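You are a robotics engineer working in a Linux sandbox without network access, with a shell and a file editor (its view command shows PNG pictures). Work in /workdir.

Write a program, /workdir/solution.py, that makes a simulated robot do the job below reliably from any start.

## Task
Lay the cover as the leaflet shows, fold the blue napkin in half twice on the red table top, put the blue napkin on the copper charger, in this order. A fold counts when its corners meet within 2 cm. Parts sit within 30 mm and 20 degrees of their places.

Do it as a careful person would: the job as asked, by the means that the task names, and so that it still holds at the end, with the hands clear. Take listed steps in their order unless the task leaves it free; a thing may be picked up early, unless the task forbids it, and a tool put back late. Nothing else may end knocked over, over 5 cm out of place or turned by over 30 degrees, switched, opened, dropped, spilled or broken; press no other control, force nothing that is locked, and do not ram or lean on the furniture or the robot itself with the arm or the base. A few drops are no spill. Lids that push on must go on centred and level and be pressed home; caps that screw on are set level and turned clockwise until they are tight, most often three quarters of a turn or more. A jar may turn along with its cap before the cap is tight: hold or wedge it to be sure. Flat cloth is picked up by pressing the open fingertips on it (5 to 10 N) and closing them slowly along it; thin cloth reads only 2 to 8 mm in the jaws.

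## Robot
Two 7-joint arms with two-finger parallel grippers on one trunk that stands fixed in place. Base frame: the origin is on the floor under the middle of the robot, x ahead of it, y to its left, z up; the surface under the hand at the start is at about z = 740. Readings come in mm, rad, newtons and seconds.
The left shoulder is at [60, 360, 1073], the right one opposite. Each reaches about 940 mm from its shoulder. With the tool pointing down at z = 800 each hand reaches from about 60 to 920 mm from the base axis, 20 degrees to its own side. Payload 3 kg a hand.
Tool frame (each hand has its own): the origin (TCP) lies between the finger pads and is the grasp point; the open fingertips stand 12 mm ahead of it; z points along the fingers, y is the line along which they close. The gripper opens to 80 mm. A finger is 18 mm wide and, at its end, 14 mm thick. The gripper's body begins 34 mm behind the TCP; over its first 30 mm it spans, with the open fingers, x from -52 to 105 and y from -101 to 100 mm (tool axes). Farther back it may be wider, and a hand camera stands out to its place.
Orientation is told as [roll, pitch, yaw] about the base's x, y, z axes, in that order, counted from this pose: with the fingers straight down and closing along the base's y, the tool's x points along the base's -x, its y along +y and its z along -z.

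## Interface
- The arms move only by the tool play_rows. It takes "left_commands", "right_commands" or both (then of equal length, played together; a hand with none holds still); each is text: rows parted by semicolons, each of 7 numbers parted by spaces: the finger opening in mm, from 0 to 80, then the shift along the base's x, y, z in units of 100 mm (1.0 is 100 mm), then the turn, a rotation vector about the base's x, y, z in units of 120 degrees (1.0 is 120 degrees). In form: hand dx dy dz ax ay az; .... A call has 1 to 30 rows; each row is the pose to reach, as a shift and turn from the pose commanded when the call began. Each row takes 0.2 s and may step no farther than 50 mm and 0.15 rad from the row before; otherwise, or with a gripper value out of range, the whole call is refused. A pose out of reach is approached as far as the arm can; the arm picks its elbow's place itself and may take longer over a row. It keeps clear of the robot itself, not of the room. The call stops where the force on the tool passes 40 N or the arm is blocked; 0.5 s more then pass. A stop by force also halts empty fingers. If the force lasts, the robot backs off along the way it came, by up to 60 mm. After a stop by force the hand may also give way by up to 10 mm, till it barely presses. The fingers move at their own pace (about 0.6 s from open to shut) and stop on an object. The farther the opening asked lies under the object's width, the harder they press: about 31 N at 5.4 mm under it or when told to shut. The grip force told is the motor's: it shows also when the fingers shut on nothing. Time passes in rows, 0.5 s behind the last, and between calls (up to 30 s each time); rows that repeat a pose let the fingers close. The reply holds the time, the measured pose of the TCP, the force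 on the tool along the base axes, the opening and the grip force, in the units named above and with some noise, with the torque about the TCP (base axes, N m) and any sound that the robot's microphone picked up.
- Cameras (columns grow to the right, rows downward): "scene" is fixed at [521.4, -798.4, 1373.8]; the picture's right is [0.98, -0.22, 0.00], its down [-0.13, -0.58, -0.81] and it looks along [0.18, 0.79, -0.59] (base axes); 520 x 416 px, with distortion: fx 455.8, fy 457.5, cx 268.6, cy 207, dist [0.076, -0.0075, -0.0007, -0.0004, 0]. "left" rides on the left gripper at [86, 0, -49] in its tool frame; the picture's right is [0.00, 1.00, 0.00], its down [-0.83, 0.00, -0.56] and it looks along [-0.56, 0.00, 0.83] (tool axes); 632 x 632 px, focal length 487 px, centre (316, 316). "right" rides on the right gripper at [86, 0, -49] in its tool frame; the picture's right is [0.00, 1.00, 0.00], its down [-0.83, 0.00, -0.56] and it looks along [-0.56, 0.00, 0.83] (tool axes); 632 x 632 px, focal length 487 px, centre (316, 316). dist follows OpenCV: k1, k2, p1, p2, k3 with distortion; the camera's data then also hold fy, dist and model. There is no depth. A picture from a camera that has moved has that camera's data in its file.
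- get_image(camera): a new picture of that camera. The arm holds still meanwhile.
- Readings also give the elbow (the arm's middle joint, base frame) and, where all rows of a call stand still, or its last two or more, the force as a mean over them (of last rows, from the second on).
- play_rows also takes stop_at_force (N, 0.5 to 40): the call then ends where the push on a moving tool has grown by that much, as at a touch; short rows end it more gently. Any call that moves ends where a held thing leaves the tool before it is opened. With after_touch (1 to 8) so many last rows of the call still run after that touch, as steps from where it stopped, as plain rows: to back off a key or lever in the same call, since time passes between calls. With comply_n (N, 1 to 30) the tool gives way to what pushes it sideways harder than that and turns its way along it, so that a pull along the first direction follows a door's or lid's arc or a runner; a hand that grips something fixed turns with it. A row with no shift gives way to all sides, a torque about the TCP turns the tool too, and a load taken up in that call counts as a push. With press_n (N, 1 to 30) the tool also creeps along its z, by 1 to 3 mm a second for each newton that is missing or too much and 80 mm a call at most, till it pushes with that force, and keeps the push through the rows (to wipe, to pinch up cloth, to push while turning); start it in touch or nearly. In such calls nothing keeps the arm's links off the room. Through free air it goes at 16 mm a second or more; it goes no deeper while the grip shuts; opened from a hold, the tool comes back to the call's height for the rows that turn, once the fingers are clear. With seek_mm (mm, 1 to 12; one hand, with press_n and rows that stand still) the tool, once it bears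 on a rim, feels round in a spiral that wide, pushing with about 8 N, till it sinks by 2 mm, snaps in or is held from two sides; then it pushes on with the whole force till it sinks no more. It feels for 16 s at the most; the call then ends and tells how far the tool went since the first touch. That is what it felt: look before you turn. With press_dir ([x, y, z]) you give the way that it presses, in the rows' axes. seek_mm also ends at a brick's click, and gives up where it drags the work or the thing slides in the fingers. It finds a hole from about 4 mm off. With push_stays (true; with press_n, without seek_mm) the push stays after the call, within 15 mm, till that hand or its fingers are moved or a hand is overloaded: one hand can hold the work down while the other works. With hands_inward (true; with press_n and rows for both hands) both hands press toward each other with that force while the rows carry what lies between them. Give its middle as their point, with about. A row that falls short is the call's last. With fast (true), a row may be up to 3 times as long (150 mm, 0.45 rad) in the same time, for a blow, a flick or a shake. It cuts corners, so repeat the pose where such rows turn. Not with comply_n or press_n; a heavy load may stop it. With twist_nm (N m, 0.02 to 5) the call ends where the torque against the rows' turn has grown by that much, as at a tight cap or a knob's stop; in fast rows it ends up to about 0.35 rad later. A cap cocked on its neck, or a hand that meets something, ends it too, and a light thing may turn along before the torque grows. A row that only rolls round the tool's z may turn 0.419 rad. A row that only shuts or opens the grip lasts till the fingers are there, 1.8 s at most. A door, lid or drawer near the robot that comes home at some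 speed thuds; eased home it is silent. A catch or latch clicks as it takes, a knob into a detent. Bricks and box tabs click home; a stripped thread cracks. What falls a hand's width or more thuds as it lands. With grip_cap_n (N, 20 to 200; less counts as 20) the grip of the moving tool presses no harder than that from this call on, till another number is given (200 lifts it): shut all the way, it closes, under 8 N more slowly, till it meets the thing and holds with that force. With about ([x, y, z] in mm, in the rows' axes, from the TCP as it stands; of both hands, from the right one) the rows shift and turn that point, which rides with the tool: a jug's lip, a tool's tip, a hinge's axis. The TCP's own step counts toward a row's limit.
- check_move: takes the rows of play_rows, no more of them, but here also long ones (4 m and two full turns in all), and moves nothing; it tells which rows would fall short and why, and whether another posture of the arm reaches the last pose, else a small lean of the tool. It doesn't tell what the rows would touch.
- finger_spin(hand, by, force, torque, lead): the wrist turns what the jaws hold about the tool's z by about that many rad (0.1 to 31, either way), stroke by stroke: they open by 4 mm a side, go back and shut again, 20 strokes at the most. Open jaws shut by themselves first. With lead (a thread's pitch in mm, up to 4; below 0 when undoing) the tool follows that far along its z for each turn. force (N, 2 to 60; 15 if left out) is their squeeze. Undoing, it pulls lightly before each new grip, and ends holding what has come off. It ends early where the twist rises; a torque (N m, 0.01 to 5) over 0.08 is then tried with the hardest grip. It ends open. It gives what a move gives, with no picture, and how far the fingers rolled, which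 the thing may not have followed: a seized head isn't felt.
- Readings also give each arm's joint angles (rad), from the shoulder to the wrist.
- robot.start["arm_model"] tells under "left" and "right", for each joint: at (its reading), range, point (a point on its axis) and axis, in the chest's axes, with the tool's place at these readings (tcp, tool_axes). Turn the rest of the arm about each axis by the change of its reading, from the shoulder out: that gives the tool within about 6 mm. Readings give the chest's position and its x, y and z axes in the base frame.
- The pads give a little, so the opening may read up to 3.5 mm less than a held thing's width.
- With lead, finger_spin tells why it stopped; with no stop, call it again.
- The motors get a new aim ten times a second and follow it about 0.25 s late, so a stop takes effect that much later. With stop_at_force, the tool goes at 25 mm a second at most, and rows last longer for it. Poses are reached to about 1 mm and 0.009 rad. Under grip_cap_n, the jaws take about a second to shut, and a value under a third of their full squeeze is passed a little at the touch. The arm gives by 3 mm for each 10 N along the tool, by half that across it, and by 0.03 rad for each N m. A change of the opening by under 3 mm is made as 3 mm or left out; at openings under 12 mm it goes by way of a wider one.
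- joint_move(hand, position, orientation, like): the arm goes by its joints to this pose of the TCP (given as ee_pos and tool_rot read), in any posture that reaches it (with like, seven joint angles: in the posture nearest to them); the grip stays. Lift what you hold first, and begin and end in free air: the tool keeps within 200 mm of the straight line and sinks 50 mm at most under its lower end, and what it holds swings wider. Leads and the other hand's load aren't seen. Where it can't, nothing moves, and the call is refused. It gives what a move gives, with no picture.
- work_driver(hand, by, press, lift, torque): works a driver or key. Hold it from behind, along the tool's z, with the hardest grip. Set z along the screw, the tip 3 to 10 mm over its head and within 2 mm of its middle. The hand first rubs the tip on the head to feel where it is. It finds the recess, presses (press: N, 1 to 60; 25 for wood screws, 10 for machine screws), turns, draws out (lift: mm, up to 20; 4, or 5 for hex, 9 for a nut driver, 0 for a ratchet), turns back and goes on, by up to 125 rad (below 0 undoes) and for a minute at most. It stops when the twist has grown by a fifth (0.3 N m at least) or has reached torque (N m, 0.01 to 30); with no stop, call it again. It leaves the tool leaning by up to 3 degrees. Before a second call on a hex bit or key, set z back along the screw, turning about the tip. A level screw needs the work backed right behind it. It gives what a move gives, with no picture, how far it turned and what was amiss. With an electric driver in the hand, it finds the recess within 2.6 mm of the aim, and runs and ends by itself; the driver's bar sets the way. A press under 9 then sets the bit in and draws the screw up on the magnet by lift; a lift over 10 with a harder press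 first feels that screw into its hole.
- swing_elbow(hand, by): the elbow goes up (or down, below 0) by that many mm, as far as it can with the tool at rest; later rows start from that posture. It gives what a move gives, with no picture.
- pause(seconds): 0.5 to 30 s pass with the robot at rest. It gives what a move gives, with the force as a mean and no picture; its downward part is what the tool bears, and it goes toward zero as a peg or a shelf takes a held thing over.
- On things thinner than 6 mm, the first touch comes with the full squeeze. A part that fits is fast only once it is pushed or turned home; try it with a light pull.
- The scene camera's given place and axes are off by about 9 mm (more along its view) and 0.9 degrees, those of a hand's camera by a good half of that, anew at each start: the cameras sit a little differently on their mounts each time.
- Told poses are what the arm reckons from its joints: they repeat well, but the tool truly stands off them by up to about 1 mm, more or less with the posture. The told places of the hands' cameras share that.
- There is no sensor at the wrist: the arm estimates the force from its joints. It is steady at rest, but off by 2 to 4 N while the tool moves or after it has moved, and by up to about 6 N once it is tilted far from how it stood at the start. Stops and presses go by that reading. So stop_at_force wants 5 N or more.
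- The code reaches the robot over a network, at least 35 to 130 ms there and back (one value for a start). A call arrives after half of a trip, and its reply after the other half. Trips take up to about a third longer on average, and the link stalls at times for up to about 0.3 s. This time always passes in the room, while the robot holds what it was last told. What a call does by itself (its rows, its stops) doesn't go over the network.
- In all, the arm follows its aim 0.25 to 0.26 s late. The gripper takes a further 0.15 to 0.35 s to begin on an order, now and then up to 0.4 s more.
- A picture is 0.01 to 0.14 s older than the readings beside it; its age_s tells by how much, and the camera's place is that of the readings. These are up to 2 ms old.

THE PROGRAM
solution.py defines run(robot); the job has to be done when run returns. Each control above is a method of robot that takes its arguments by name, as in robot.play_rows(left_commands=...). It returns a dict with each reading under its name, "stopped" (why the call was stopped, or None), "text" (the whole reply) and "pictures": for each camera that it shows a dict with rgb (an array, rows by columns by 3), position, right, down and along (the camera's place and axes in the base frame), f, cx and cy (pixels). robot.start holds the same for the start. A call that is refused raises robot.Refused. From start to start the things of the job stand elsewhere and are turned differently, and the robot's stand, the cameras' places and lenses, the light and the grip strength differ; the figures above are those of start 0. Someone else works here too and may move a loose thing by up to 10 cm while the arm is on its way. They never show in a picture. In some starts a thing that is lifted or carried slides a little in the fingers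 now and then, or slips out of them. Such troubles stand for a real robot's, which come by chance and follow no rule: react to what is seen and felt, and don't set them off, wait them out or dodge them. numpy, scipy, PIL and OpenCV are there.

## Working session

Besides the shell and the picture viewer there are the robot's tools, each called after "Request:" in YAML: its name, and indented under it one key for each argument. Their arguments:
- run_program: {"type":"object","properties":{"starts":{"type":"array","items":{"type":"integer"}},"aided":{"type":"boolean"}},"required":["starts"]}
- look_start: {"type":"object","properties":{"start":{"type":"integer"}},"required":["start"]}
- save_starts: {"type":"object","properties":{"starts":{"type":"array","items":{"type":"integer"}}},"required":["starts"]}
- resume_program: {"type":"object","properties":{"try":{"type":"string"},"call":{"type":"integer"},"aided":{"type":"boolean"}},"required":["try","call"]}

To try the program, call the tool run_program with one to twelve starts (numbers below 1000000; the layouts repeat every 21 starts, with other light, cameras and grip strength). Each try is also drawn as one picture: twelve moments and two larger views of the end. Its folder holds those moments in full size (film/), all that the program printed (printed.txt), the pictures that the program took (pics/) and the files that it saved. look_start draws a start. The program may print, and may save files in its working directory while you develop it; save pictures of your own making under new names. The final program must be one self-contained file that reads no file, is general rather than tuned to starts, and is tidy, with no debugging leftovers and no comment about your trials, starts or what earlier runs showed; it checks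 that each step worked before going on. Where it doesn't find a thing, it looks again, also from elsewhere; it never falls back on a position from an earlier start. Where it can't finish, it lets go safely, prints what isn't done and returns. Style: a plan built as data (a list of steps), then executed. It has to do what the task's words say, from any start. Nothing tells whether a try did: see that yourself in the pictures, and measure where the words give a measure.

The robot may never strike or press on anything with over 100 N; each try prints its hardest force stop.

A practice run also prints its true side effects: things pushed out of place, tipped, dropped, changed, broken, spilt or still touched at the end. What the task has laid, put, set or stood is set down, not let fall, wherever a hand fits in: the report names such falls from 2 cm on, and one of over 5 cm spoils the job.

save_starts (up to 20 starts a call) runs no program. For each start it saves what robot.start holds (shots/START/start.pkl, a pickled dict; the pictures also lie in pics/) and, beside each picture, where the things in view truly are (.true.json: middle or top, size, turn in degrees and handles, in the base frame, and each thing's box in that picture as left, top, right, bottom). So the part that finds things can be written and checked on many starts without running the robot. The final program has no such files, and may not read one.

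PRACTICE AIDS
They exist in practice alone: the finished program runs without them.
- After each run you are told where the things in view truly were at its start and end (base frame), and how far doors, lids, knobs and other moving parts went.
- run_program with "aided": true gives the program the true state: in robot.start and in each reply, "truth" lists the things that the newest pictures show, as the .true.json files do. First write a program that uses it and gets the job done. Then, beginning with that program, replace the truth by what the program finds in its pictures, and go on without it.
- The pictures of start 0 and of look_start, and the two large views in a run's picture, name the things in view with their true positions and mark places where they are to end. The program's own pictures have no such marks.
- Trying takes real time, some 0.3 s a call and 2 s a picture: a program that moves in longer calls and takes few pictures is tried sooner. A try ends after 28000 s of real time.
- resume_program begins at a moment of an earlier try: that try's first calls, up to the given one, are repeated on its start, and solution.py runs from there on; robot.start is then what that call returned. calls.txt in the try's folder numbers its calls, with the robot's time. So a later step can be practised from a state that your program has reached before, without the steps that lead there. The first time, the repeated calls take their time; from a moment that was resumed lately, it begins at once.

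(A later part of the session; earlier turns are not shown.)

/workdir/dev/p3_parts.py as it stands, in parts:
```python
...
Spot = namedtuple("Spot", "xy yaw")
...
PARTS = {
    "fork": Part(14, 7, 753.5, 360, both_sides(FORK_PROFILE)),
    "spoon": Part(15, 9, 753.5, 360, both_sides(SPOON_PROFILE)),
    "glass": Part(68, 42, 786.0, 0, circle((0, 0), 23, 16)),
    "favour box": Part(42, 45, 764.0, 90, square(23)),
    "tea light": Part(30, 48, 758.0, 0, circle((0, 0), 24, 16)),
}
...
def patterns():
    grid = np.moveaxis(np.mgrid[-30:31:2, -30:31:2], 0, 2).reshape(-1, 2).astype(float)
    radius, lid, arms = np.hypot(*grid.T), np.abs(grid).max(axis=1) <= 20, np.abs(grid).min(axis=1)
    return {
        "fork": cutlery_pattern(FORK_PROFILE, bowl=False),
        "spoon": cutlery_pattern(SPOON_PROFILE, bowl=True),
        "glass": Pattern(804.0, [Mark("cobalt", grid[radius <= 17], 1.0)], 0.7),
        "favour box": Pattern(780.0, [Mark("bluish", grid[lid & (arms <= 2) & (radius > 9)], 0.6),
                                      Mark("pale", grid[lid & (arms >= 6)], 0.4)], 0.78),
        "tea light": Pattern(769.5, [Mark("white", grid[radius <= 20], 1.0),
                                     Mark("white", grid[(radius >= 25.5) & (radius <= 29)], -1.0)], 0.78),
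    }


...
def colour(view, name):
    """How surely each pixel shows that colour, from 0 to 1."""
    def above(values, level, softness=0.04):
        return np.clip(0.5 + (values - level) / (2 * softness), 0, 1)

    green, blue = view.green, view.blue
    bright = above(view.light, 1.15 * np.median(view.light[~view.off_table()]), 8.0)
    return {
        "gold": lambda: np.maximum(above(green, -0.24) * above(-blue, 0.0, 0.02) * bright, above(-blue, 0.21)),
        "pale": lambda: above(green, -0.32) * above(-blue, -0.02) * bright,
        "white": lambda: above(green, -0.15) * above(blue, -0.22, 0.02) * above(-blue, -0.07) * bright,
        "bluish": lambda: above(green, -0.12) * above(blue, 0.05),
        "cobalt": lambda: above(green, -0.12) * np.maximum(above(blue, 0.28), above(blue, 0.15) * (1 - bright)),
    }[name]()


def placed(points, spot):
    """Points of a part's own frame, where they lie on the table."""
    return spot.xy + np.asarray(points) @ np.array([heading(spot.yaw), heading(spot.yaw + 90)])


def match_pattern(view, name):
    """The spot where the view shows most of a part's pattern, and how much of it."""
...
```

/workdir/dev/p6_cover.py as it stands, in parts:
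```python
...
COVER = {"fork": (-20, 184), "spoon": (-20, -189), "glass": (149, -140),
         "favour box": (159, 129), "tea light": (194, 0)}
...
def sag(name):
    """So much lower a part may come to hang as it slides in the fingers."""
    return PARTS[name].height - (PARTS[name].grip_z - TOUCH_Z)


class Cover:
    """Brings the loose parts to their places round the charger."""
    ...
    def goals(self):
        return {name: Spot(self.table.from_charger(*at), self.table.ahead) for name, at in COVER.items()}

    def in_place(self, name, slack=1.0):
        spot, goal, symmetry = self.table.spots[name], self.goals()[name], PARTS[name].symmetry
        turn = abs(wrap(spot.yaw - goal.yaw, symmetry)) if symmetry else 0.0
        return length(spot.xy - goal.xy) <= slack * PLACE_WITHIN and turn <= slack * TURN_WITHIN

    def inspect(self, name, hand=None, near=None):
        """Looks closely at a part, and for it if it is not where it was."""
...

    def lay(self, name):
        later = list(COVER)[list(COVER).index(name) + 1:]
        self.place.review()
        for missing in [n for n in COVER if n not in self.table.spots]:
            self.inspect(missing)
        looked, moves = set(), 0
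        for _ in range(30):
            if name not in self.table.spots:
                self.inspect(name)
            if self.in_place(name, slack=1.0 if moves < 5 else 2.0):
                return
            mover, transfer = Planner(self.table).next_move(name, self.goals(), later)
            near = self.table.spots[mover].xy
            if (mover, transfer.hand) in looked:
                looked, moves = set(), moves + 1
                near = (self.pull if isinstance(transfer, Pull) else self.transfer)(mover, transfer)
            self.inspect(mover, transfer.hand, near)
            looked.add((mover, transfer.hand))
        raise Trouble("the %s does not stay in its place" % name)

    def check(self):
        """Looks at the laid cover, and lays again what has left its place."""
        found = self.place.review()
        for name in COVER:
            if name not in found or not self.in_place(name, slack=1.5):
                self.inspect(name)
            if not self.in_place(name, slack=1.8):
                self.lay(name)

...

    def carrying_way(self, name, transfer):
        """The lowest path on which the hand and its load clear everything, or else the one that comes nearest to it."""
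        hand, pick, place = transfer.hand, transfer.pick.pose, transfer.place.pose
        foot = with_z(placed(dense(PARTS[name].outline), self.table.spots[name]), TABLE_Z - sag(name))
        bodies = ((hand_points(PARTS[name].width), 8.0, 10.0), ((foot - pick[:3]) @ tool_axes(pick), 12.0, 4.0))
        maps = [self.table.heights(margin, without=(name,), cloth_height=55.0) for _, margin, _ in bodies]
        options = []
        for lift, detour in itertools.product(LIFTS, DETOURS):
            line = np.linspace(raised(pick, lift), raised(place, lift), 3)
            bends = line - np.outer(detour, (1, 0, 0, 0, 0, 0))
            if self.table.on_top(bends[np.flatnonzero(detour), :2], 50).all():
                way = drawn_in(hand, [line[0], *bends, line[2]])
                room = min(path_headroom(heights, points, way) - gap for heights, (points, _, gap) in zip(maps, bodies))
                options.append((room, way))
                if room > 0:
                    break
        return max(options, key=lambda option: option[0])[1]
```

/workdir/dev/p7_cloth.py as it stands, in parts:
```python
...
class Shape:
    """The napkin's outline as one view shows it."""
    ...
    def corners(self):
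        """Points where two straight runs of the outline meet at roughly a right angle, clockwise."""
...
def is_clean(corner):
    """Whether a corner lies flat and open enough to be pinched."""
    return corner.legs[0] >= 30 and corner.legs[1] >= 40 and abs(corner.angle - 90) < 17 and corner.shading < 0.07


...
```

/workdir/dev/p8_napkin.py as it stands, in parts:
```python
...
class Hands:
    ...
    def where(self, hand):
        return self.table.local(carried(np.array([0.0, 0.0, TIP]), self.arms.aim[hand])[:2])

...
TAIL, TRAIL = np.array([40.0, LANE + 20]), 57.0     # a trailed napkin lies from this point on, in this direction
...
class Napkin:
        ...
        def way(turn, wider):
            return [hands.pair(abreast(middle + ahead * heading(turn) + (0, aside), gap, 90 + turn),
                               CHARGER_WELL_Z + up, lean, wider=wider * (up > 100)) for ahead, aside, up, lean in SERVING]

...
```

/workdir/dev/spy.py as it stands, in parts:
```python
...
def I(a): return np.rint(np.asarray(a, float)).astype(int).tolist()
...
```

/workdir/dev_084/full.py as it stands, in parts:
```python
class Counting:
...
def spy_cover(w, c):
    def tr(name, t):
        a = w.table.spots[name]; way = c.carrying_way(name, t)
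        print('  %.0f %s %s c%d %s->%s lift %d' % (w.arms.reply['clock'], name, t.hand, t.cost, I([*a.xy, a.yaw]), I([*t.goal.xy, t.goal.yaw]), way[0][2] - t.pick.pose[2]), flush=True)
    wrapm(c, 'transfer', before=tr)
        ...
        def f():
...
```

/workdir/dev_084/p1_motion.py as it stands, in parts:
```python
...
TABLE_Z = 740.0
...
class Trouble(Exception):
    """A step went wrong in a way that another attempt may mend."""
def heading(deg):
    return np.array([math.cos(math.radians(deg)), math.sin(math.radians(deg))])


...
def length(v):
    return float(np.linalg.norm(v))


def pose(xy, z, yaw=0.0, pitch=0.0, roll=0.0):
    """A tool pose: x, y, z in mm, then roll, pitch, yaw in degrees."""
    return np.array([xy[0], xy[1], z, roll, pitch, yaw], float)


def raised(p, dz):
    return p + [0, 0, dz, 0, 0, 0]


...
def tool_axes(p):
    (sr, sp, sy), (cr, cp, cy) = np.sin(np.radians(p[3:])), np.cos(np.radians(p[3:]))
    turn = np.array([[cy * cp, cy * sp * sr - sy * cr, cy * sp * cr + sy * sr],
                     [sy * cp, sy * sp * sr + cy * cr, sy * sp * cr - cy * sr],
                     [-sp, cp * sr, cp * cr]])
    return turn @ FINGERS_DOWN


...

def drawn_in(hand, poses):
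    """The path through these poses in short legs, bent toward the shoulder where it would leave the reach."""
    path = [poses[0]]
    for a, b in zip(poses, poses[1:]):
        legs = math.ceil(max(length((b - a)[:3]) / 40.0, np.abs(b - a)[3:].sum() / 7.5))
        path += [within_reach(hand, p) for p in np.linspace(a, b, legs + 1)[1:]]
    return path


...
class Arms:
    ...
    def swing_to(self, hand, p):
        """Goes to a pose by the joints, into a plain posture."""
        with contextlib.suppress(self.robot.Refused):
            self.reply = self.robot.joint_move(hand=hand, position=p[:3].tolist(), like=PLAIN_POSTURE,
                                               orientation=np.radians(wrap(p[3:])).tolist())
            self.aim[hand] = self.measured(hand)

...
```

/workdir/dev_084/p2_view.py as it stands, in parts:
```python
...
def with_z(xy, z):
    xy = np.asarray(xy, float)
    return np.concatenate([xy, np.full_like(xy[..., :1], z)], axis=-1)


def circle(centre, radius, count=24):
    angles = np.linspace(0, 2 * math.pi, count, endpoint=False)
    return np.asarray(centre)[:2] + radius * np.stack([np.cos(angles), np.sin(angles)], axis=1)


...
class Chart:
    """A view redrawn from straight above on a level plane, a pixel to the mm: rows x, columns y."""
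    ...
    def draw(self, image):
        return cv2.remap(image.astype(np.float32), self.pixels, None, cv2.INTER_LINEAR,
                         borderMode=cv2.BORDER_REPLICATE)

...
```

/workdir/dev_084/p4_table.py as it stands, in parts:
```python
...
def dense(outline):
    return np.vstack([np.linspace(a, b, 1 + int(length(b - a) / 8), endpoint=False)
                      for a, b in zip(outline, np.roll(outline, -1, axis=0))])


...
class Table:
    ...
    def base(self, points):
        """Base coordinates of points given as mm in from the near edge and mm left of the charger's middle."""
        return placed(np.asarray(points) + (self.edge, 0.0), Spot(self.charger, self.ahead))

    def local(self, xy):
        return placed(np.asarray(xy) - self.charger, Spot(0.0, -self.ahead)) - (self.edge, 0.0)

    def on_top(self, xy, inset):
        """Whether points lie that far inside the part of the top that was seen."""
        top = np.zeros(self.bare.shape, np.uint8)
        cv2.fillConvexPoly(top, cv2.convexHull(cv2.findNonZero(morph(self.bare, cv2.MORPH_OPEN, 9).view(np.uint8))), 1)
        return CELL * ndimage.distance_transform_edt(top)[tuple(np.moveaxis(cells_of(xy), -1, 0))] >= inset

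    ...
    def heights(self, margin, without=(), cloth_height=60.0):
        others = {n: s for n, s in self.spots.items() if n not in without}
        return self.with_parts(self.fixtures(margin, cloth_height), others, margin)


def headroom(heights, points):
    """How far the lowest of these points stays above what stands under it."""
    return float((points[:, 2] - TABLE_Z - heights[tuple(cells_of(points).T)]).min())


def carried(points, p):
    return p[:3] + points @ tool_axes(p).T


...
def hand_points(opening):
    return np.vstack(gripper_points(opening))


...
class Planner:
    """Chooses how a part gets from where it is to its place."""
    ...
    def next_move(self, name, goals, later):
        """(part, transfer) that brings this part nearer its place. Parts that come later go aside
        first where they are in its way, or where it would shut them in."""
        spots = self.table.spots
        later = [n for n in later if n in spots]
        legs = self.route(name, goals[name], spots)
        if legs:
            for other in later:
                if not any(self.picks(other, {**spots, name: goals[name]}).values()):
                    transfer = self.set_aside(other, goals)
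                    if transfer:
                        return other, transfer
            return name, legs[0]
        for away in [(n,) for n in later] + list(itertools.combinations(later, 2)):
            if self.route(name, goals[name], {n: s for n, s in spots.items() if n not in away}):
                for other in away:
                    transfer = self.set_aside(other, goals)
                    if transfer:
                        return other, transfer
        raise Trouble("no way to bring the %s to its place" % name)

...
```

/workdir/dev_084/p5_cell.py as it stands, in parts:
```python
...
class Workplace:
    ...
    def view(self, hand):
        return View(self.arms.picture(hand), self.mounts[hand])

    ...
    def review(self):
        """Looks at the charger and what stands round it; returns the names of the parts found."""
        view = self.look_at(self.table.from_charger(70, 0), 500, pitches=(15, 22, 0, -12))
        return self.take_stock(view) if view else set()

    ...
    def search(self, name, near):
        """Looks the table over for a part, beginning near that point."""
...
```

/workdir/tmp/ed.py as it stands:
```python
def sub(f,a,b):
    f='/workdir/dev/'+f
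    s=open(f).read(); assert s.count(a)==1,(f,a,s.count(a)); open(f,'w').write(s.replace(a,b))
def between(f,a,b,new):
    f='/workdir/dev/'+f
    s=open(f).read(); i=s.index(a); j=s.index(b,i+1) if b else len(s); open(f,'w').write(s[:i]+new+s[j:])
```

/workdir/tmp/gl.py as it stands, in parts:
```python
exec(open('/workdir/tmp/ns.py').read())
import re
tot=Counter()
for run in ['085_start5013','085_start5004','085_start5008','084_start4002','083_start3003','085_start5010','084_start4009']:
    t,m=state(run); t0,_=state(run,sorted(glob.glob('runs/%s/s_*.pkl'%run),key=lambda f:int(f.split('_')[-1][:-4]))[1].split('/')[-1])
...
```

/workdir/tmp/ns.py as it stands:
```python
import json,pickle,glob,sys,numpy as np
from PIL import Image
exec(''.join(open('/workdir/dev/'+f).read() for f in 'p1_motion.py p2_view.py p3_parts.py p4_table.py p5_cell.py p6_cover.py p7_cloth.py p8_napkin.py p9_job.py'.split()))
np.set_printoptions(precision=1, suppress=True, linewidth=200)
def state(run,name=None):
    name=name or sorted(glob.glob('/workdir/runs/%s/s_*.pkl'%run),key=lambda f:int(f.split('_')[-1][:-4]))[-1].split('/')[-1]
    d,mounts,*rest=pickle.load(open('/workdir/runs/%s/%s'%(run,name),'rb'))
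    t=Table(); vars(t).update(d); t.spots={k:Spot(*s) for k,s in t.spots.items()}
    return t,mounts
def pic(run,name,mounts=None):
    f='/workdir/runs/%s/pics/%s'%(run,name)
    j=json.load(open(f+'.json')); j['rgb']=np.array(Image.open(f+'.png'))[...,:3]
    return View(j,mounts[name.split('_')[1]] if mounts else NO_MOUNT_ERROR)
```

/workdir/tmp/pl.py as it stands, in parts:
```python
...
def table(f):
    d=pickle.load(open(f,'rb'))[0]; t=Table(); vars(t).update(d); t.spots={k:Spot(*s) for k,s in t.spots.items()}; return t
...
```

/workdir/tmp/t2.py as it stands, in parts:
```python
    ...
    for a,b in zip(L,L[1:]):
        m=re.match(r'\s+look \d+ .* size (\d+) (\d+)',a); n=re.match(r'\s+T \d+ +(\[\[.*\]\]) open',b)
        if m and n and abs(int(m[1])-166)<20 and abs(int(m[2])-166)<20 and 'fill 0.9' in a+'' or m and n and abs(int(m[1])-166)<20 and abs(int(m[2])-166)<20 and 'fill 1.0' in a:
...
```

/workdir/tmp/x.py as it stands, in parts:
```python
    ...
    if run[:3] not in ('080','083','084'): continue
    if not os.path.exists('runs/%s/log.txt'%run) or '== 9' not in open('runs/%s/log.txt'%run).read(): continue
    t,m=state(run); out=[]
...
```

View /workdir/tmp/a.png

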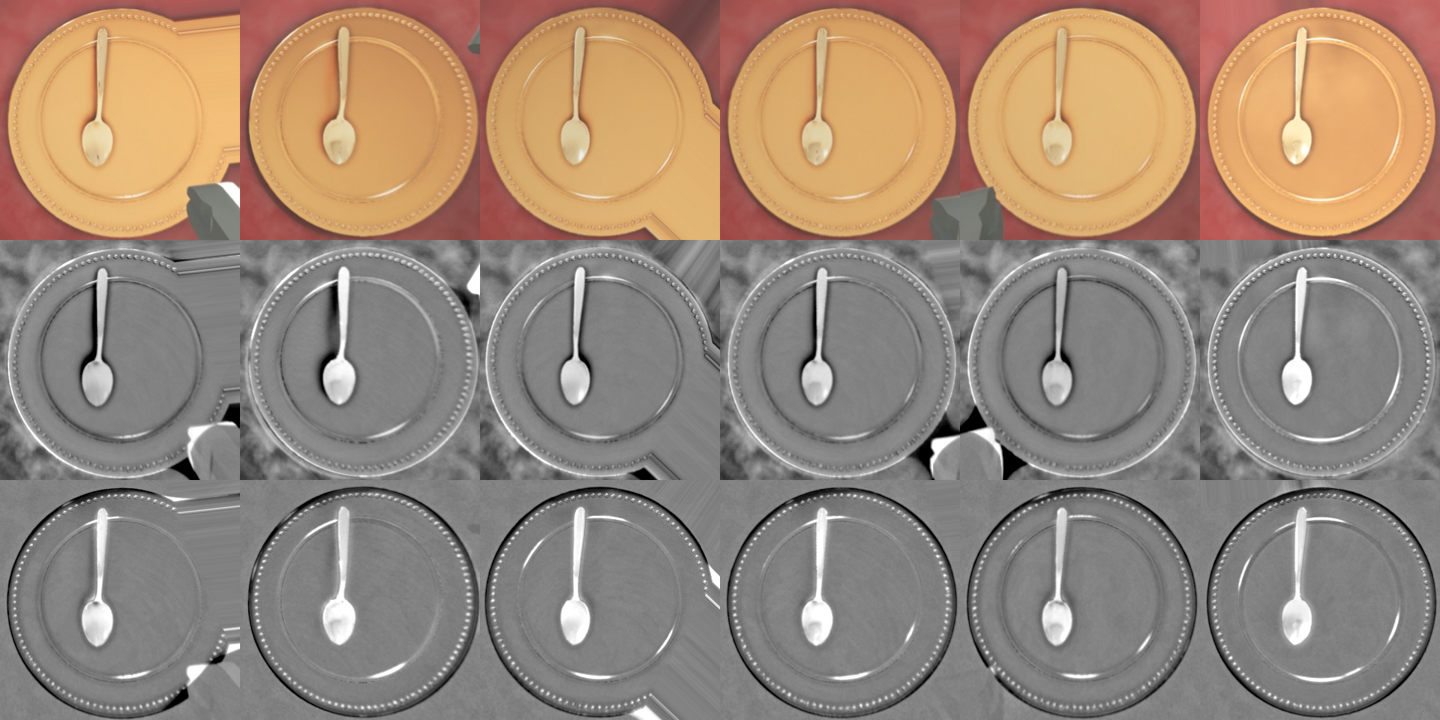

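```bash
cd /workdir && cat > tmp/e.py <<'EOF'
exec(open('tmp/ed.py').read())
sub('p3_parts.py','''radius <= 17], 1.0)], 0.7),''','''radius <= 17], 1.0)], 0.82),''')
sub('p3_parts.py','''    green, blue = view.green, view.blue
''','''    def surroundings(values):
        return cv2.medianBlur(np.clip(160 + 200 * values, 0, 255).astype(np.uint8), 91) / 200 - 0.8

    def gold():
        round_green, round_blue = surroundings(green), surroundings(blue)
        on_copper = above(blue - round_blue, 0.06) * above(green - round_green, 0.02, 0.02)
        on_table = np.maximum(above(green, -0.24) * above(-blue, 0.0, 0.02) * bright, above(-blue, 0.21))
        return np.where(round_blue < -0.17, on_copper, on_table)

    green, blue = view.green, view.blue
''')
sub('p3_parts.py','''        "gold": lambda: np.maximum(above(green, -0.24) * above(-blue, 0.0, 0.02) * bright, above(-blue, 0.21)),''','''        "gold": gold,''')
sub('p1_motion.py','def drawn_in(hand, poses):','def drawn_in(hand, poses, leg=40.0):')
sub('p1_motion.py','length((b - a)[:3]) / 40.0','length((b - a)[:3]) / leg')
between('p6_cover.py','LIFTS = ','def sag','''CARRY_LOW = 18.0
# Detours of a carried part: how far it is drawn toward the robot at the start, the middle and the end of its way.
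DETOURS = ((0, 0, 0), (0, 40, 0), (0, -40, 0), (0, 90, 0), (0, -80, 0), (50, 0, 0), (-40, 0, 0), (70, 70, 70), (130, 130, 130))


''')
between('p6_cover.py','    def carrying_way(',None,'''    def carrying_way(self, name, transfer):
        """A path that keeps the part as low as the things on its way allow, so that it could not fall far."""
        hand, pick, place = transfer.hand, transfer.pick.pose, transfer.place.pose
        foot = with_z(placed(dense(PARTS[name].outline), self.table.spots[name]), TABLE_Z)
        load, gripper = (foot - pick[:3]) @ tool_axes(pick), hand_points(PARTS[name].width)
        under_hand = self.table.heights(8.0, without=(name,), cloth_height=50.0)
        under_load = self.table.heights(12.0, without=(name,), cloth_height=42.0 - sag(name))
        under_load += sag(name) * (under_load > 0)
        options = []
        for detour in DETOURS:
            bends = np.linspace(pick, place, 3) - np.outer(detour, (1, 0, 0, 0, 0, 0))
            if self.table.on_top(bends[np.flatnonzero(detour), :2], 50).all():
                line = drawn_in(hand, [pick, *bends, place], leg=20.0)
                lifts = [max(CARRY_LOW, 10 - headroom(under_hand, carried(gripper, p)),
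                             4 - headroom(under_load, carried(load, p))) for p in line]
                lifts = ndimage.grey_closing(ndimage.maximum_filter1d(lifts, 3), 4, mode="nearest")
                options.append(((lifts ** 2).sum(), [raised(p, lift) for p, lift in zip(line, lifts)]))
        return min(options, key=lambda option: option[0])[1]
''')
between('p6_cover.py','    def lay(','    def check(','''    def lay(self, name):
        """Brings a part to its place, after any earlier one that has left its own."""
        order = list(COVER)
        self.place.review()
        looked, moves = set(), 0
        for _ in range(40):
            for missing in [n for n in order if n not in self.table.spots]:
                self.inspect(missing)
            due = next((n for n in order[:order.index(name)] if not self.in_place(n, slack=2.0)), name)
            if due == name and self.in_place(name, slack=1.0 if moves < 5 else 2.0):
                return
            mover, transfer = Planner(self.table).next_move(due, self.goals(), order[order.index(due) + 1:])
            near = self.table.spots[mover].xy
            if (mover, transfer.hand) in looked:
                looked, moves = set(), moves + 1
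                near = (self.pull if isinstance(transfer, Pull) else self.transfer)(mover, transfer)
            self.inspect(mover, transfer.hand, near)
            looked.add((mover, transfer.hand))
        raise Trouble("the %s does not stay in its place" % name)

''')
sub('p4_table.py','''Parts that come later go aside
        first where they are in its way, or where it would shut them in."""''','''Other parts go aside first where they
        are in its way, those already laid last of all, and so do later ones that it would shut in."""''')
sub('p4_table.py','''        for away in [(n,) for n in later] + list(itertools.combinations(later, 2)):
''','''        laid = [n for n in spots if n != name and n not in later]
        for away in [*zip(later), *itertools.combinations(later, 2), *zip(laid), *itertools.combinations(laid, 2)]:
''')
sub('full.py',"lift %d' %","lift %s' %")
sub('full.py',"way[0][2] - t.pick.pose[2])","I([p[2] - t.pick.pose[2] for p in way[::3]]))")
EOF
python3 tmp/e.py; python3 - <<'EOF'
exec(open('/workdir/tmp/ns.py').read())
import time
t,m=state('085_start5009')
for n in ('150_right','152_right','154_right','157_right','159_right','163_right','122_left','124_left'):
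    v=pic('085_start5009',n,m); t0=time.time(); s,sh=match_pattern(v,'spoon'); s2,sh2=match_pattern(v,'fork'); print(n,s,'%.2f'%sh,'fork %.2f'%sh2,s2.xy,'%.2fs'%(time.time()-t0))
class P: pass
def sim(t,names):
    p=P(); p.arms=None; p.table=t; c=Cover(p); order=list(COVER)
    for name in names:
      for _ in range(8):
        due = next((n for n in order[:order.index(name)] if not c.in_place(n, slack=2.0)), name)
        if due==name and c.in_place(name): break
        try: mover,tr=Planner(t).next_move(due,c.goals(),order[order.index(due)+1:])
        except Trouble as e: print(e); break
        if isinstance(tr,Pull): print('pull'); t.spots[mover]=Spot(t.spots[mover].xy+(tr.end-tr.start)[:2],t.spots[mover].yaw); continue
        t0=time.time(); way=c.carrying_way(mover,tr); print(mover,tr.hand,t.spots[mover].xy,tr.goal.xy,np.rint([p[2]-tr.pick.pose[2] for p in way[::2]]).astype(int),'%.1fs'%(time.time()-t0))
        t.spots[mover]=tr.goal
t.spots['spoon']=Spot(np.array([615.,-200]),-2.0); sim(t,['spoon'])
t,m=state('085_start5015'); sim(t,['tea light'])
for run in ('085_start5011','085_start5013'):
    t,m=state(run,sorted(glob.glob('/workdir/runs/%s/s_*.pkl'%run),key=lambda f:int(f.split('_')[-1][:-4]))[1].split('/')[-1]); print(run); sim(t,COVER)
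EOF
```

```text
150_right Spot(xy=array([ 620.3, -196.5]), yaw=np.float64(-2.814375787870972)) 0.98 fork 0.00 [ 450.4 -213.9] 0.86s
152_right Spot(xy=array([ 617.5, -192.7]), yaw=np.float64(-2.9291436965856974)) 0.98 fork 0.60 [ 646.4 -193.5] 1.08s
154_right Spot(xy=array([ 618.2, -201.9]), yaw=np.float64(-2.2609187205560204)) 0.99 fork 0.62 [ 617.1 -203.8] 1.07s
157_right Spot(xy=array([ 619. , -197.2]), yaw=np.float64(-2.7044365125520926)) 0.98 fork 0.00 [ 927.8 -165.7] 0.93s
159_right Spot(xy=array([ 619.8, -198.6]), yaw=np.float64(-2.4590569692025497)) 0.99 fork 0.59 [ 619.1 -200.5] 0.95s
163_right Spot(xy=array([ 617.8, -199.1]), yaw=np.float64(-2.4044953084371627)) 0.98 fork 0.00 [635.1  16.2] 0.93s
122_left Spot(xy=array([780.2, 302.6]), yaw=np.float64(-94.20815839086868)) 0.90 fork 0.70 [782.2 301.8] 0.81s
124_left Spot(xy=array([777.5, 295.3]), yaw=np.float64(-95.81012753921539)) 0.58 fork 0.53 [778.9 292.6] 0.50s
spoon right [ 615. -200.] [ 630.2 -358.4] [34 33 33 33 32] 0.4s
favour box right [ 812. -140.] [750. -20.] [49 49 49 18 18 18] 0.3s
tea light right [851. -81.] [ 650. -540.] [18 18 43 43 43 43 33 33 39 43 43 43 43 43] 0.3s
favour box right [750. -20.] [ 809.1 -140.7] [18 18 18 18 18 18 18] 0.3s
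tea light right [ 650. -540.] [ 844.2 -269.7] [43 43 43 43 43 43 43 43 43 43] 0.3s
085_start5011
fork left [849.  284.9] [629.6  13.1] [18 18 32 32 35 35 85 85 85 28 27] 0.3s
spoon left [761.9 246.9] [570.  60.] [18 18 30 30 86 86 86 86 86] 0.3s
spoon right [570.  60.] [ 629.8 -359.9] [33 32 33 33 33 33 33 33 33 34 35 35] 0.3s
glass right [682.1 106.4] [ 798.7 -310.8] [52 52 52 53 53 53 53 53 53 53 53 53] 0.3s
tea light right [842.6 -23.5] [770.  60.] [18 18 18 18] 0.3s
favour box right [ 670.2 -464. ] [808.6 -41.8] [18 18 49 49 49 49 49 49 49 49 49 49 49] 0.3s
tea light right [770.  60.] [ 843.7 -170.8] [42 42 43 43 43 43 43 43 43] 0.3s
085_start5013
fork left [820.8 269. ] [630.3 113. ] [46 46 46 76 84 84 84 84] 0.3s
pull
spoon left [825.6 372.8] [ 629.8 -260. ] [18 18 18 18 30 77 86 86 55 48 32 32 32 32 32 32 32 32 32 60] 0.4s
glass right [742.4 149.9] [ 798.9 -211.3] [68 68 68 18 18 18 18 53 53 53 18] 0.3s
favour box right [ 688.6 -310.1] [809.3  57.7] [49 49 49 49 49 49 49 49 49 49 49] 0.3s
tea light left [821. 134.] [550. 160.] [24 24 46 46 55 55 46 42 21 18] 0.3s
tea light right [550. 160.] [844.1 -71.4] [42 42 43 43 43 43 43 43 43 43] 0.3s
```

```bash
cd /workdir; for r in 085_start5008 085_start5014 084_start4008 084_start4001 084_start4003 083_start3003 084_start4005; do echo $r; grep -E ", (2[34]|3[0-2]), -(1[5-9]|2[0-9]), -(9|10)[0-9]\]" runs/$r/q.txt | head -3 | cut -c1-215; grep -h "can " runs/$r/log.txt | head -3; done; grep -n "blocked" runs/085_start5008/calls.txt | head
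```

```text
085_start5008
360 686 ([737, -110, 945, 32, -21, -95], [0.7, 0.8, -0.1, 1.5, 0.3, 0.2, -1.1]) ([725, -239, 945, -32, -20, 85], [-0.2, 0.4, 0.4, 2.1, 0.4, -0.0, -1.6]) 
361 689 ([655, -103, 846, 31, -17, -95], [0.9, 0.8, -0.2, 1.8, 0.3, 0.0, -1.1]) ([643, -231, 846, -30, -18, 85], [-0.2, 0.5, 0.5, 2.4, 0.3, -0.3, -1.6]) stopped in row 15 (left hand):
362 691 ([655, -103, 950, 31, -17, -95], [0.9, 0.6, -0.3, 1.8, 0.2, 0.2, -1.0]) ([643, -231, 949, -30, -18, 85], [-0.3, 0.2, 0.5, 2.4, 0.3, -0.1, -1.5]) 
   can True [[140, 366, 1390], [233, -244, 1325]]
085_start5014
252 458 ([444, 240, 762, 30, -15, -90], [1.5, 0.7, -0.9, 2.6, 2.6, 0.6, -3.2]) ([444, 116, 760, -30, -15, 90], [1.5, 0.9, -0.6, 2.2, -0.3, -0.2, -0.0]) 
342 612 ([443, 228, 805, 30, -15, -90], [1.2, 0.3, -0.7, 2.6, 2.7, 0.3, -3.6]) ([460, 86, 805, -30, -15, 90], [1.0, 0.6, -0.3, 2.1, -1.7, 0.1, 1.0]) 
343 618 ([476, 227, 778, 30, -15, -90], [1.5, 0.7, -0.9, 2.5, 2.5, 0.5, -3.1]) ([476, 86, 777, -30, -15, 90], [1.0, 0.7, -0.2, 2.0, -1.8, 0.1, 1.1]) 
   can True [[140, 342, 1389], [214, -244, 1336]]
084_start4008
366 653 ([737, -112, 944, 32, -20, -95], [0.7, 0.8, -0.1, 1.5, 0.1, 0.2, -1.0]) ([728, -238, 945, -32, -21, 85], [-0.0, 0.4, 0.3, 2.1, 0.8, 0.0, -1.9]) 
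367 658 ([598, -100, 775, 24, -17, -95], [0.8, 0.8, -0.1, 1.9, 0.1, -0.1, -1.0]) ([587, -224, 775, -24, -17, 85], [-0.4, 0.8, 0.8, 2.4, 0.8, -0.4, -2.1]) 
369 659 ([598, -100, 775, 24, -17, -95], [0.8, 0.8, -0.1, 1.9, 0.1, -0.1, -1.0]) ([587, -224, 775, -24, -17, 85], [-0.4, 0.8, 0.8, 2.4, 0.8, -0.4, -2.1]) 
   can True [[141, 342, 1389], [211, -233, 1333]]
084_start4001
289 545 ([464, 240, 804, 30, -15, -91], [1.1, 0.3, -0.6, 2.5, 2.6, 0.3, -3.6]) ([459, 106, 805, -30, -14, 90], [1.5, 0.7, -0.6, 2.2, -0.3, -0.2, -0.1]) 
290 551 ([479, 240, 777, 30, -15, -91], [1.4, 0.7, -0.9, 2.5, 2.5, 0.5, -3.2]) ([478, 107, 778, -30, -14, 90], [1.4, 0.8, -0.6, 2.2, -0.3, -0.2, -0.1]) 
368 700 ([737, -112, 944, 32, -20, -95], [0.9, 0.8, -0.4, 1.4, 0.7, 0.3, -1.4]) ([725, -237, 945, -32, -21, 85], [-0.3, 0.5, 0.5, 2.1, -0.1, -0.0, -1.3]) 
   can True [[141, 339, 1389], [246, -279, 1329]]
084_start4003
368 669 ([737, -113, 944, 32, -21, -95], [0.8, 0.8, -0.2, 1.5, 0.4, 0.2, -1.2]) ([725, -236, 944, -32, -22, 85], [-0.3, 0.5, 0.5, 2.1, 0.1, -0.0, -1.4]) 
369 675 ([597, -101, 774, 24, -18, -95], [0.8, 0.8, -0.0, 1.9, 0.2, -0.1, -1.0]) ([586, -223, 775, -24, -17, 85], [-0.2, 0.6, 0.4, 2.4, 0.2, -0.4, -1.5]) 
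371 676 ([597, -101, 774, 24, -17, -95], [0.8, 0.8, -0.0, 1.9, 0.2, -0.1, -1.0]) ([586, -223, 775, -24, -17, 85], [-0.2, 0.6, 0.4, 2.4, 0.2, -0.4, -1.5]) 
   can True [[141, 343, 1389], [240, -266, 1328]]
083_start3003
299 528 ([462, 243, 804, 30, -15, -90], [1.1, 0.3, -0.6, 2.6, 2.6, 0.3, -3.6]) ([460, 110, 804, -30, -15, 90], [1.5, 0.7, -0.6, 2.2, -0.3, -0.2, -0.1]) 
300 533 ([478, 243, 777, 30, -15, -90], [1.4, 0.7, -0.9, 2.6, 2.5, 0.5, -3.2]) ([477, 110, 778, -30, -15, 90], [1.4, 0.8, -0.6, 2.2, -0.3, -0.2, -0.1]) 
301 536 ([445, 238, 760, 30, -15, -90], [1.5, 0.7, -0.9, 2.6, 2.6, 0.6, -3.2]) ([444, 115, 759, -30, -15, 90], [1.5, 0.8, -0.6, 2.2, -0.2, -0.2, -0.1]) 
   can True [[140, 361, 1390], [251, -266, 1321]]
084_start4005
357 672 ([455, 331, 804, 31, -15, -90], [-1.6, -0.7, 1.9, 2.7, 2.3, 0.7, -3.2]) ([455, 195, 804, -30, -15, 90], [1.0, 0.7, -0.1, 1.8, -1.3, 0.2, 0.6]) 
358 677 ([478, 331, 778, 30, -15, -90], [-1.7, -0.8, 2.0, 2.6, 2.4, 0.8, -3.2]) ([477, 195, 777, -30, -14, 90], [1.0, 0.8, -0.1, 1.8, -1.3, 0.2, 0.6]) 
359 680 ([445, 326, 762, 31, -15, -90], [-1.7, -0.8, 2.1, 2.7, 2.5, 0.8, -3.2]) ([444, 200, 760, -30, -14, 90], [1.0, 0.8, -0.1, 1.8, -1.3, 0.2, 0.8]) 
   can True [[135, 331, 1389], [247, -201, 1288]]
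```

```bash
cd /workdir && awk '/^== 9/{f=1} f' runs/084_start4004/log.txt | cut -c1-170; for r in runs/08[0345]_*; do awk '/^== 9/{f=1} /^== 10/{f=0} f' $r/log.txt | grep -h "scoop\|widths\|  open" | tr '\n' ' ' | cut -c1-190 | grep . ; done; ls runs/084_start4004/film; tail -12 runs/084_start4004/calls.txt | cut -c1-150
```

```text
== 9 fold it in half again  call 252 T 472
  look 473 [[-24, 524], [-17, 361], [315, 366], [318, 527]] size 337 162 turn 1 miss [5, 3, 9, 4] fill 0.98
    T 473  [[319, 377, 1], [313, 367, 1], [-15, 361, -3], [-12, 372, 0]] open 0.5 top 15 sides [331, 11, 328, 11] max 334
    end [-27, 518] expected [-24, 524]
    end [-16, 366] expected [-17, 361]
  scoop [[-27, 493], [-16, 383]]
    T 479 before [[319, 377, 1], [313, 367, 1], [-15, 361, -3], [-12, 372, 0]] open 0.5 top 15 sides [331, 11, 328, 11] max 334
   widths [1.8, 2.0]
    end [204, 508] expected [190, 522]
    end [189, 351] expected [190, 355]
    T 498 free [[192, 355, 1], [192, 351, 1], [25, 362, 176], [25, 378, 181]] open 0.27 top 182 sides [246, 4, 242, 16] max 246
    end [183, 507] expected [190, 522]
    end [169, 350] expected [190, 355]
    T 502 free [[173, 354, 1], [172, 350, 1], [25, 362, 176], [25, 378, 181]] open 0.26 top 182 sides [234, 4, 228, 16] max 234
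  open [[145, 479], [143, 368]] [1.8, 2.0] [[-15, -18, -91], [15, -18, 89]]
    T 506 held [[175, 355, 1], [174, 350, 1], [146, 347, 30], [146, 363, 34]] open 0.25 top 37 sides [44, 5, 40, 16] max 45
  look 521 [[23, 531], [47, 350], [172, 350], [162, 573]] size 132 202 turn 1 miss [14, 7, 3, 31] fill 0.96
    T 521  [[175, 355, 1], [174, 350, 1], [62, 462, 6], [117, 494, 2]] open 0.25 top 33 sides [150, 5, 158, 63] max 158
fold it in half again: the napkin measures 132 by 202 mm, not 166 by 166
  scoop [[-23, 405], [-22, 288]]    widths [2.2, 2.2] 
  scoop [[-20, 404], [-17, 290]]    widths [1.9, 2.3] 
  scoop [[-21, 406], [-17, 286]]    widths [2.3, 1.6] 
  scoop [[-18, 508], [-18, 390]]    widths [2.1, 4.5]   open [[150, 506], [148, 388]] [2.1, 4.2] [[-15, -17, -91], [15, -17, 89]] 
  scoop [[-21, 503], [-21, 388]]    widths [2.0, 2.3]   open [[157, 505], [152, 390]] [2.0, 2.3] [[-15, -17, -92], [15, -17, 88]] 
  scoop [[-18, 409], [-15, 293]]    widths [2.2, 2.2]   open [[155, 406], [156, 289]] [2.2, 2.2] [[-15, -17, -89], [15, -17, 91]] 
  scoop [[-16, 406], [-16, 288]]    widths [2.4, 2.2]   open [[159, 405], [154, 286]] [2.2, 2.2] [[-15, -17, -93], [15, -17, 87]] 
  scoop [[-16, 402], [-15, 282]]    widths [2.3, 2.1]   open [[160, 403], [158, 282]] [2.3, 2.1] [[-15, -17, -91], [15, -18, 89]] 
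  scoop [[-18, 504], [-11, 387]]    widths [2.1, 2.1]   open [[150, 505], [152, 388]] [2.1, 2.1] [[-15, -17, -88], [15, -17, 92]] 
  scoop [[-20, 504], [-14, 391]]    widths [2.3, 2.3]   open [[156, 496], [156, 382]] [2.3, 2.3] [[-15, -18, -90], [15, -18, 90]] 
  scoop [[-22, 405], [-18, 284]]    widths [2.1, 2.3]   open [[151, 406], [154, 284]] [2.1, 2.1] [[-15, -16, -89], [15, -18, 91]] 
  scoop [[-14, 402], [-19, 284]]    widths [2.2, 2.2]   open [[160, 400], [151, 281]] [2.2, 2.1] [[-15, -17, -94], [15, -17, 86]] 
  scoop [[-14, 410], [-19, 291]]    widths [2.2, 2.2]   open [[157, 406], [147, 287]] [2.2, 2.2] [[-15, -17, -95], [15, -17, 85]] 
  scoop [[-23, 404], [-16, 288]]    widths [2.2, 2.2]   open [[145, 411], [147, 295]] [2.0, 2.2] [[-15, -17, -89], [15, -17, 91]] 
  scoop [[-27, 493], [-16, 383]]    widths [1.8, 2.0]   open [[145, 479], [143, 368]] [1.8, 2.0] [[-15, -18, -91], [15, -18, 89]] 
  scoop [[-20, 394], [-18, 274]]    widths [2.2, 2.2]   open [[156, 391], [152, 271]] [2.2, 2.2] [[-15, -17, -92], [15, -17, 88]] 
  scoop [[-20, 397], [-18, 282]]    widths [2.2, 2.2]   open [[159, 391], [153, 275]] [2.2, 2.2] [[-15, -17, -93], [15, -17, 87]] 
  scoop [[-23, 413], [-20, 296]]    widths [2.2, 2.2]   open [[147, 412], [148, 294]] [2.2, 2.2] [[-15, -17, -90], [15, -17, 90]] 
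  scoop [[-23, 409], [-19, 290]]    widths [2.6, 2.3]   open [[150, 418], [153, 298]] [2.3, 2.3] [[-15, -17, -88], [15, -17, 92]] 
  scoop [[-24, 409], [-18, 291]]    widths [2.5, 2.3]   open [[150, 405], [153, 286]] [2.3, 2.3] [[-15, -17, -88], [15, -17, 92]] 
00_0s.png
01_39s.png
02_67s.png
03_108s.png
04_162s.png
05_227s.png
06_279s.png
07_361s.png
08_444s.png
09_479s.png
10_502s.png
11_527s.png
278 506.2 s get_image
279 507.4 s play_rows
280 508.9 s play_rows
281 510.2 s play_rows
282 512.7 s play_rows
283 516.8 s play_rows
284 521.2 s play_rows
285 521.3 s get_image
286 521.4 s get_image
287 522.3 s play_rows
288 524.7 s play_rows
289 526.8 s joint_move
```

```bash
cd /workdir && cat > tmp/kite.py <<'EOF'
exec(open('/workdir/tmp/ns.py').read())
import re
head=TAIL+440*heading(TRAIL); ims=[]
for s in (5004,5005,5006,5007,5010,5012,5014):
    run='085_start%d'%s; t,m=state(run); L=open('runs/%s/log.txt'%run).read().split('\n')
    G=[np.array(eval(re.search(r'(\[\[.*\]\])',L[i+1]).group(1))) for i,l in enumerate(L) if l.startswith('  glance right')]
    fs=[]
    for f in sorted(glob.glob('runs/%s/pics/*_right.png'%run),key=lambda f:int(f.split('/')[-1].split('_')[0])):
        j=json.load(open(f[:-4]+'.json')); a=np.array(j['along']); p=np.array(j['position']); g=t.local((p+a*(743-p[2])/a[2])[:2])
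        if length(g-TAIL-130*heading(TRAIL))<14 and abs((743-p[2])/a[2]-400)<12: fs.append(f)
    if len(fs)!=len(G): print(s,len(fs),len(G))
    for f,k in zip(fs,G):
        d=np.linalg.norm(k[:,:2]-head,axis=1); i=d.argmin()
        if d[i]>62 or k[i,2]<35: continue
        v=pic(run,f.split('/')[-1][:-4],m); sh=Shape(v,t); cs=sh.corners()
        sides=[k[(i+1)%4],k[(i+3)%4]]
        c=Chart(v,743,t.base((0,200)),t.base((360,680))); im=np.ascontiguousarray(np.dstack([c.draw(v.rgb[...,q]) for q in range(3)]).astype(np.uint8))
        px=lambda p:tuple(np.rint(t.base(p[:2])-c.origin).astype(int)[::-1].tolist())
        for q in sides: cv2.circle(im,px(q),6,(255,255,0),1)
        for q in cs: cv2.circle(im,px(q.at),9,(0,255,0) if is_clean(q) else (255,255,255),2)
        cv2.putText(im,'%d %s'%(s,f[-13:-10]),(5,20),0,0.7,(0,255,0),2)
        ims.append(cv2.resize(im,(288,216)))
while len(ims)%5: ims.append(ims[0]*0)
Image.fromarray(np.vstack([np.hstack(ims[i:i+5]) for i in range(0,min(len(ims),30),5)])).save('tmp/a.png'); print(len(ims))
EOF
python3 tmp/kite.py
```

```text
40
```

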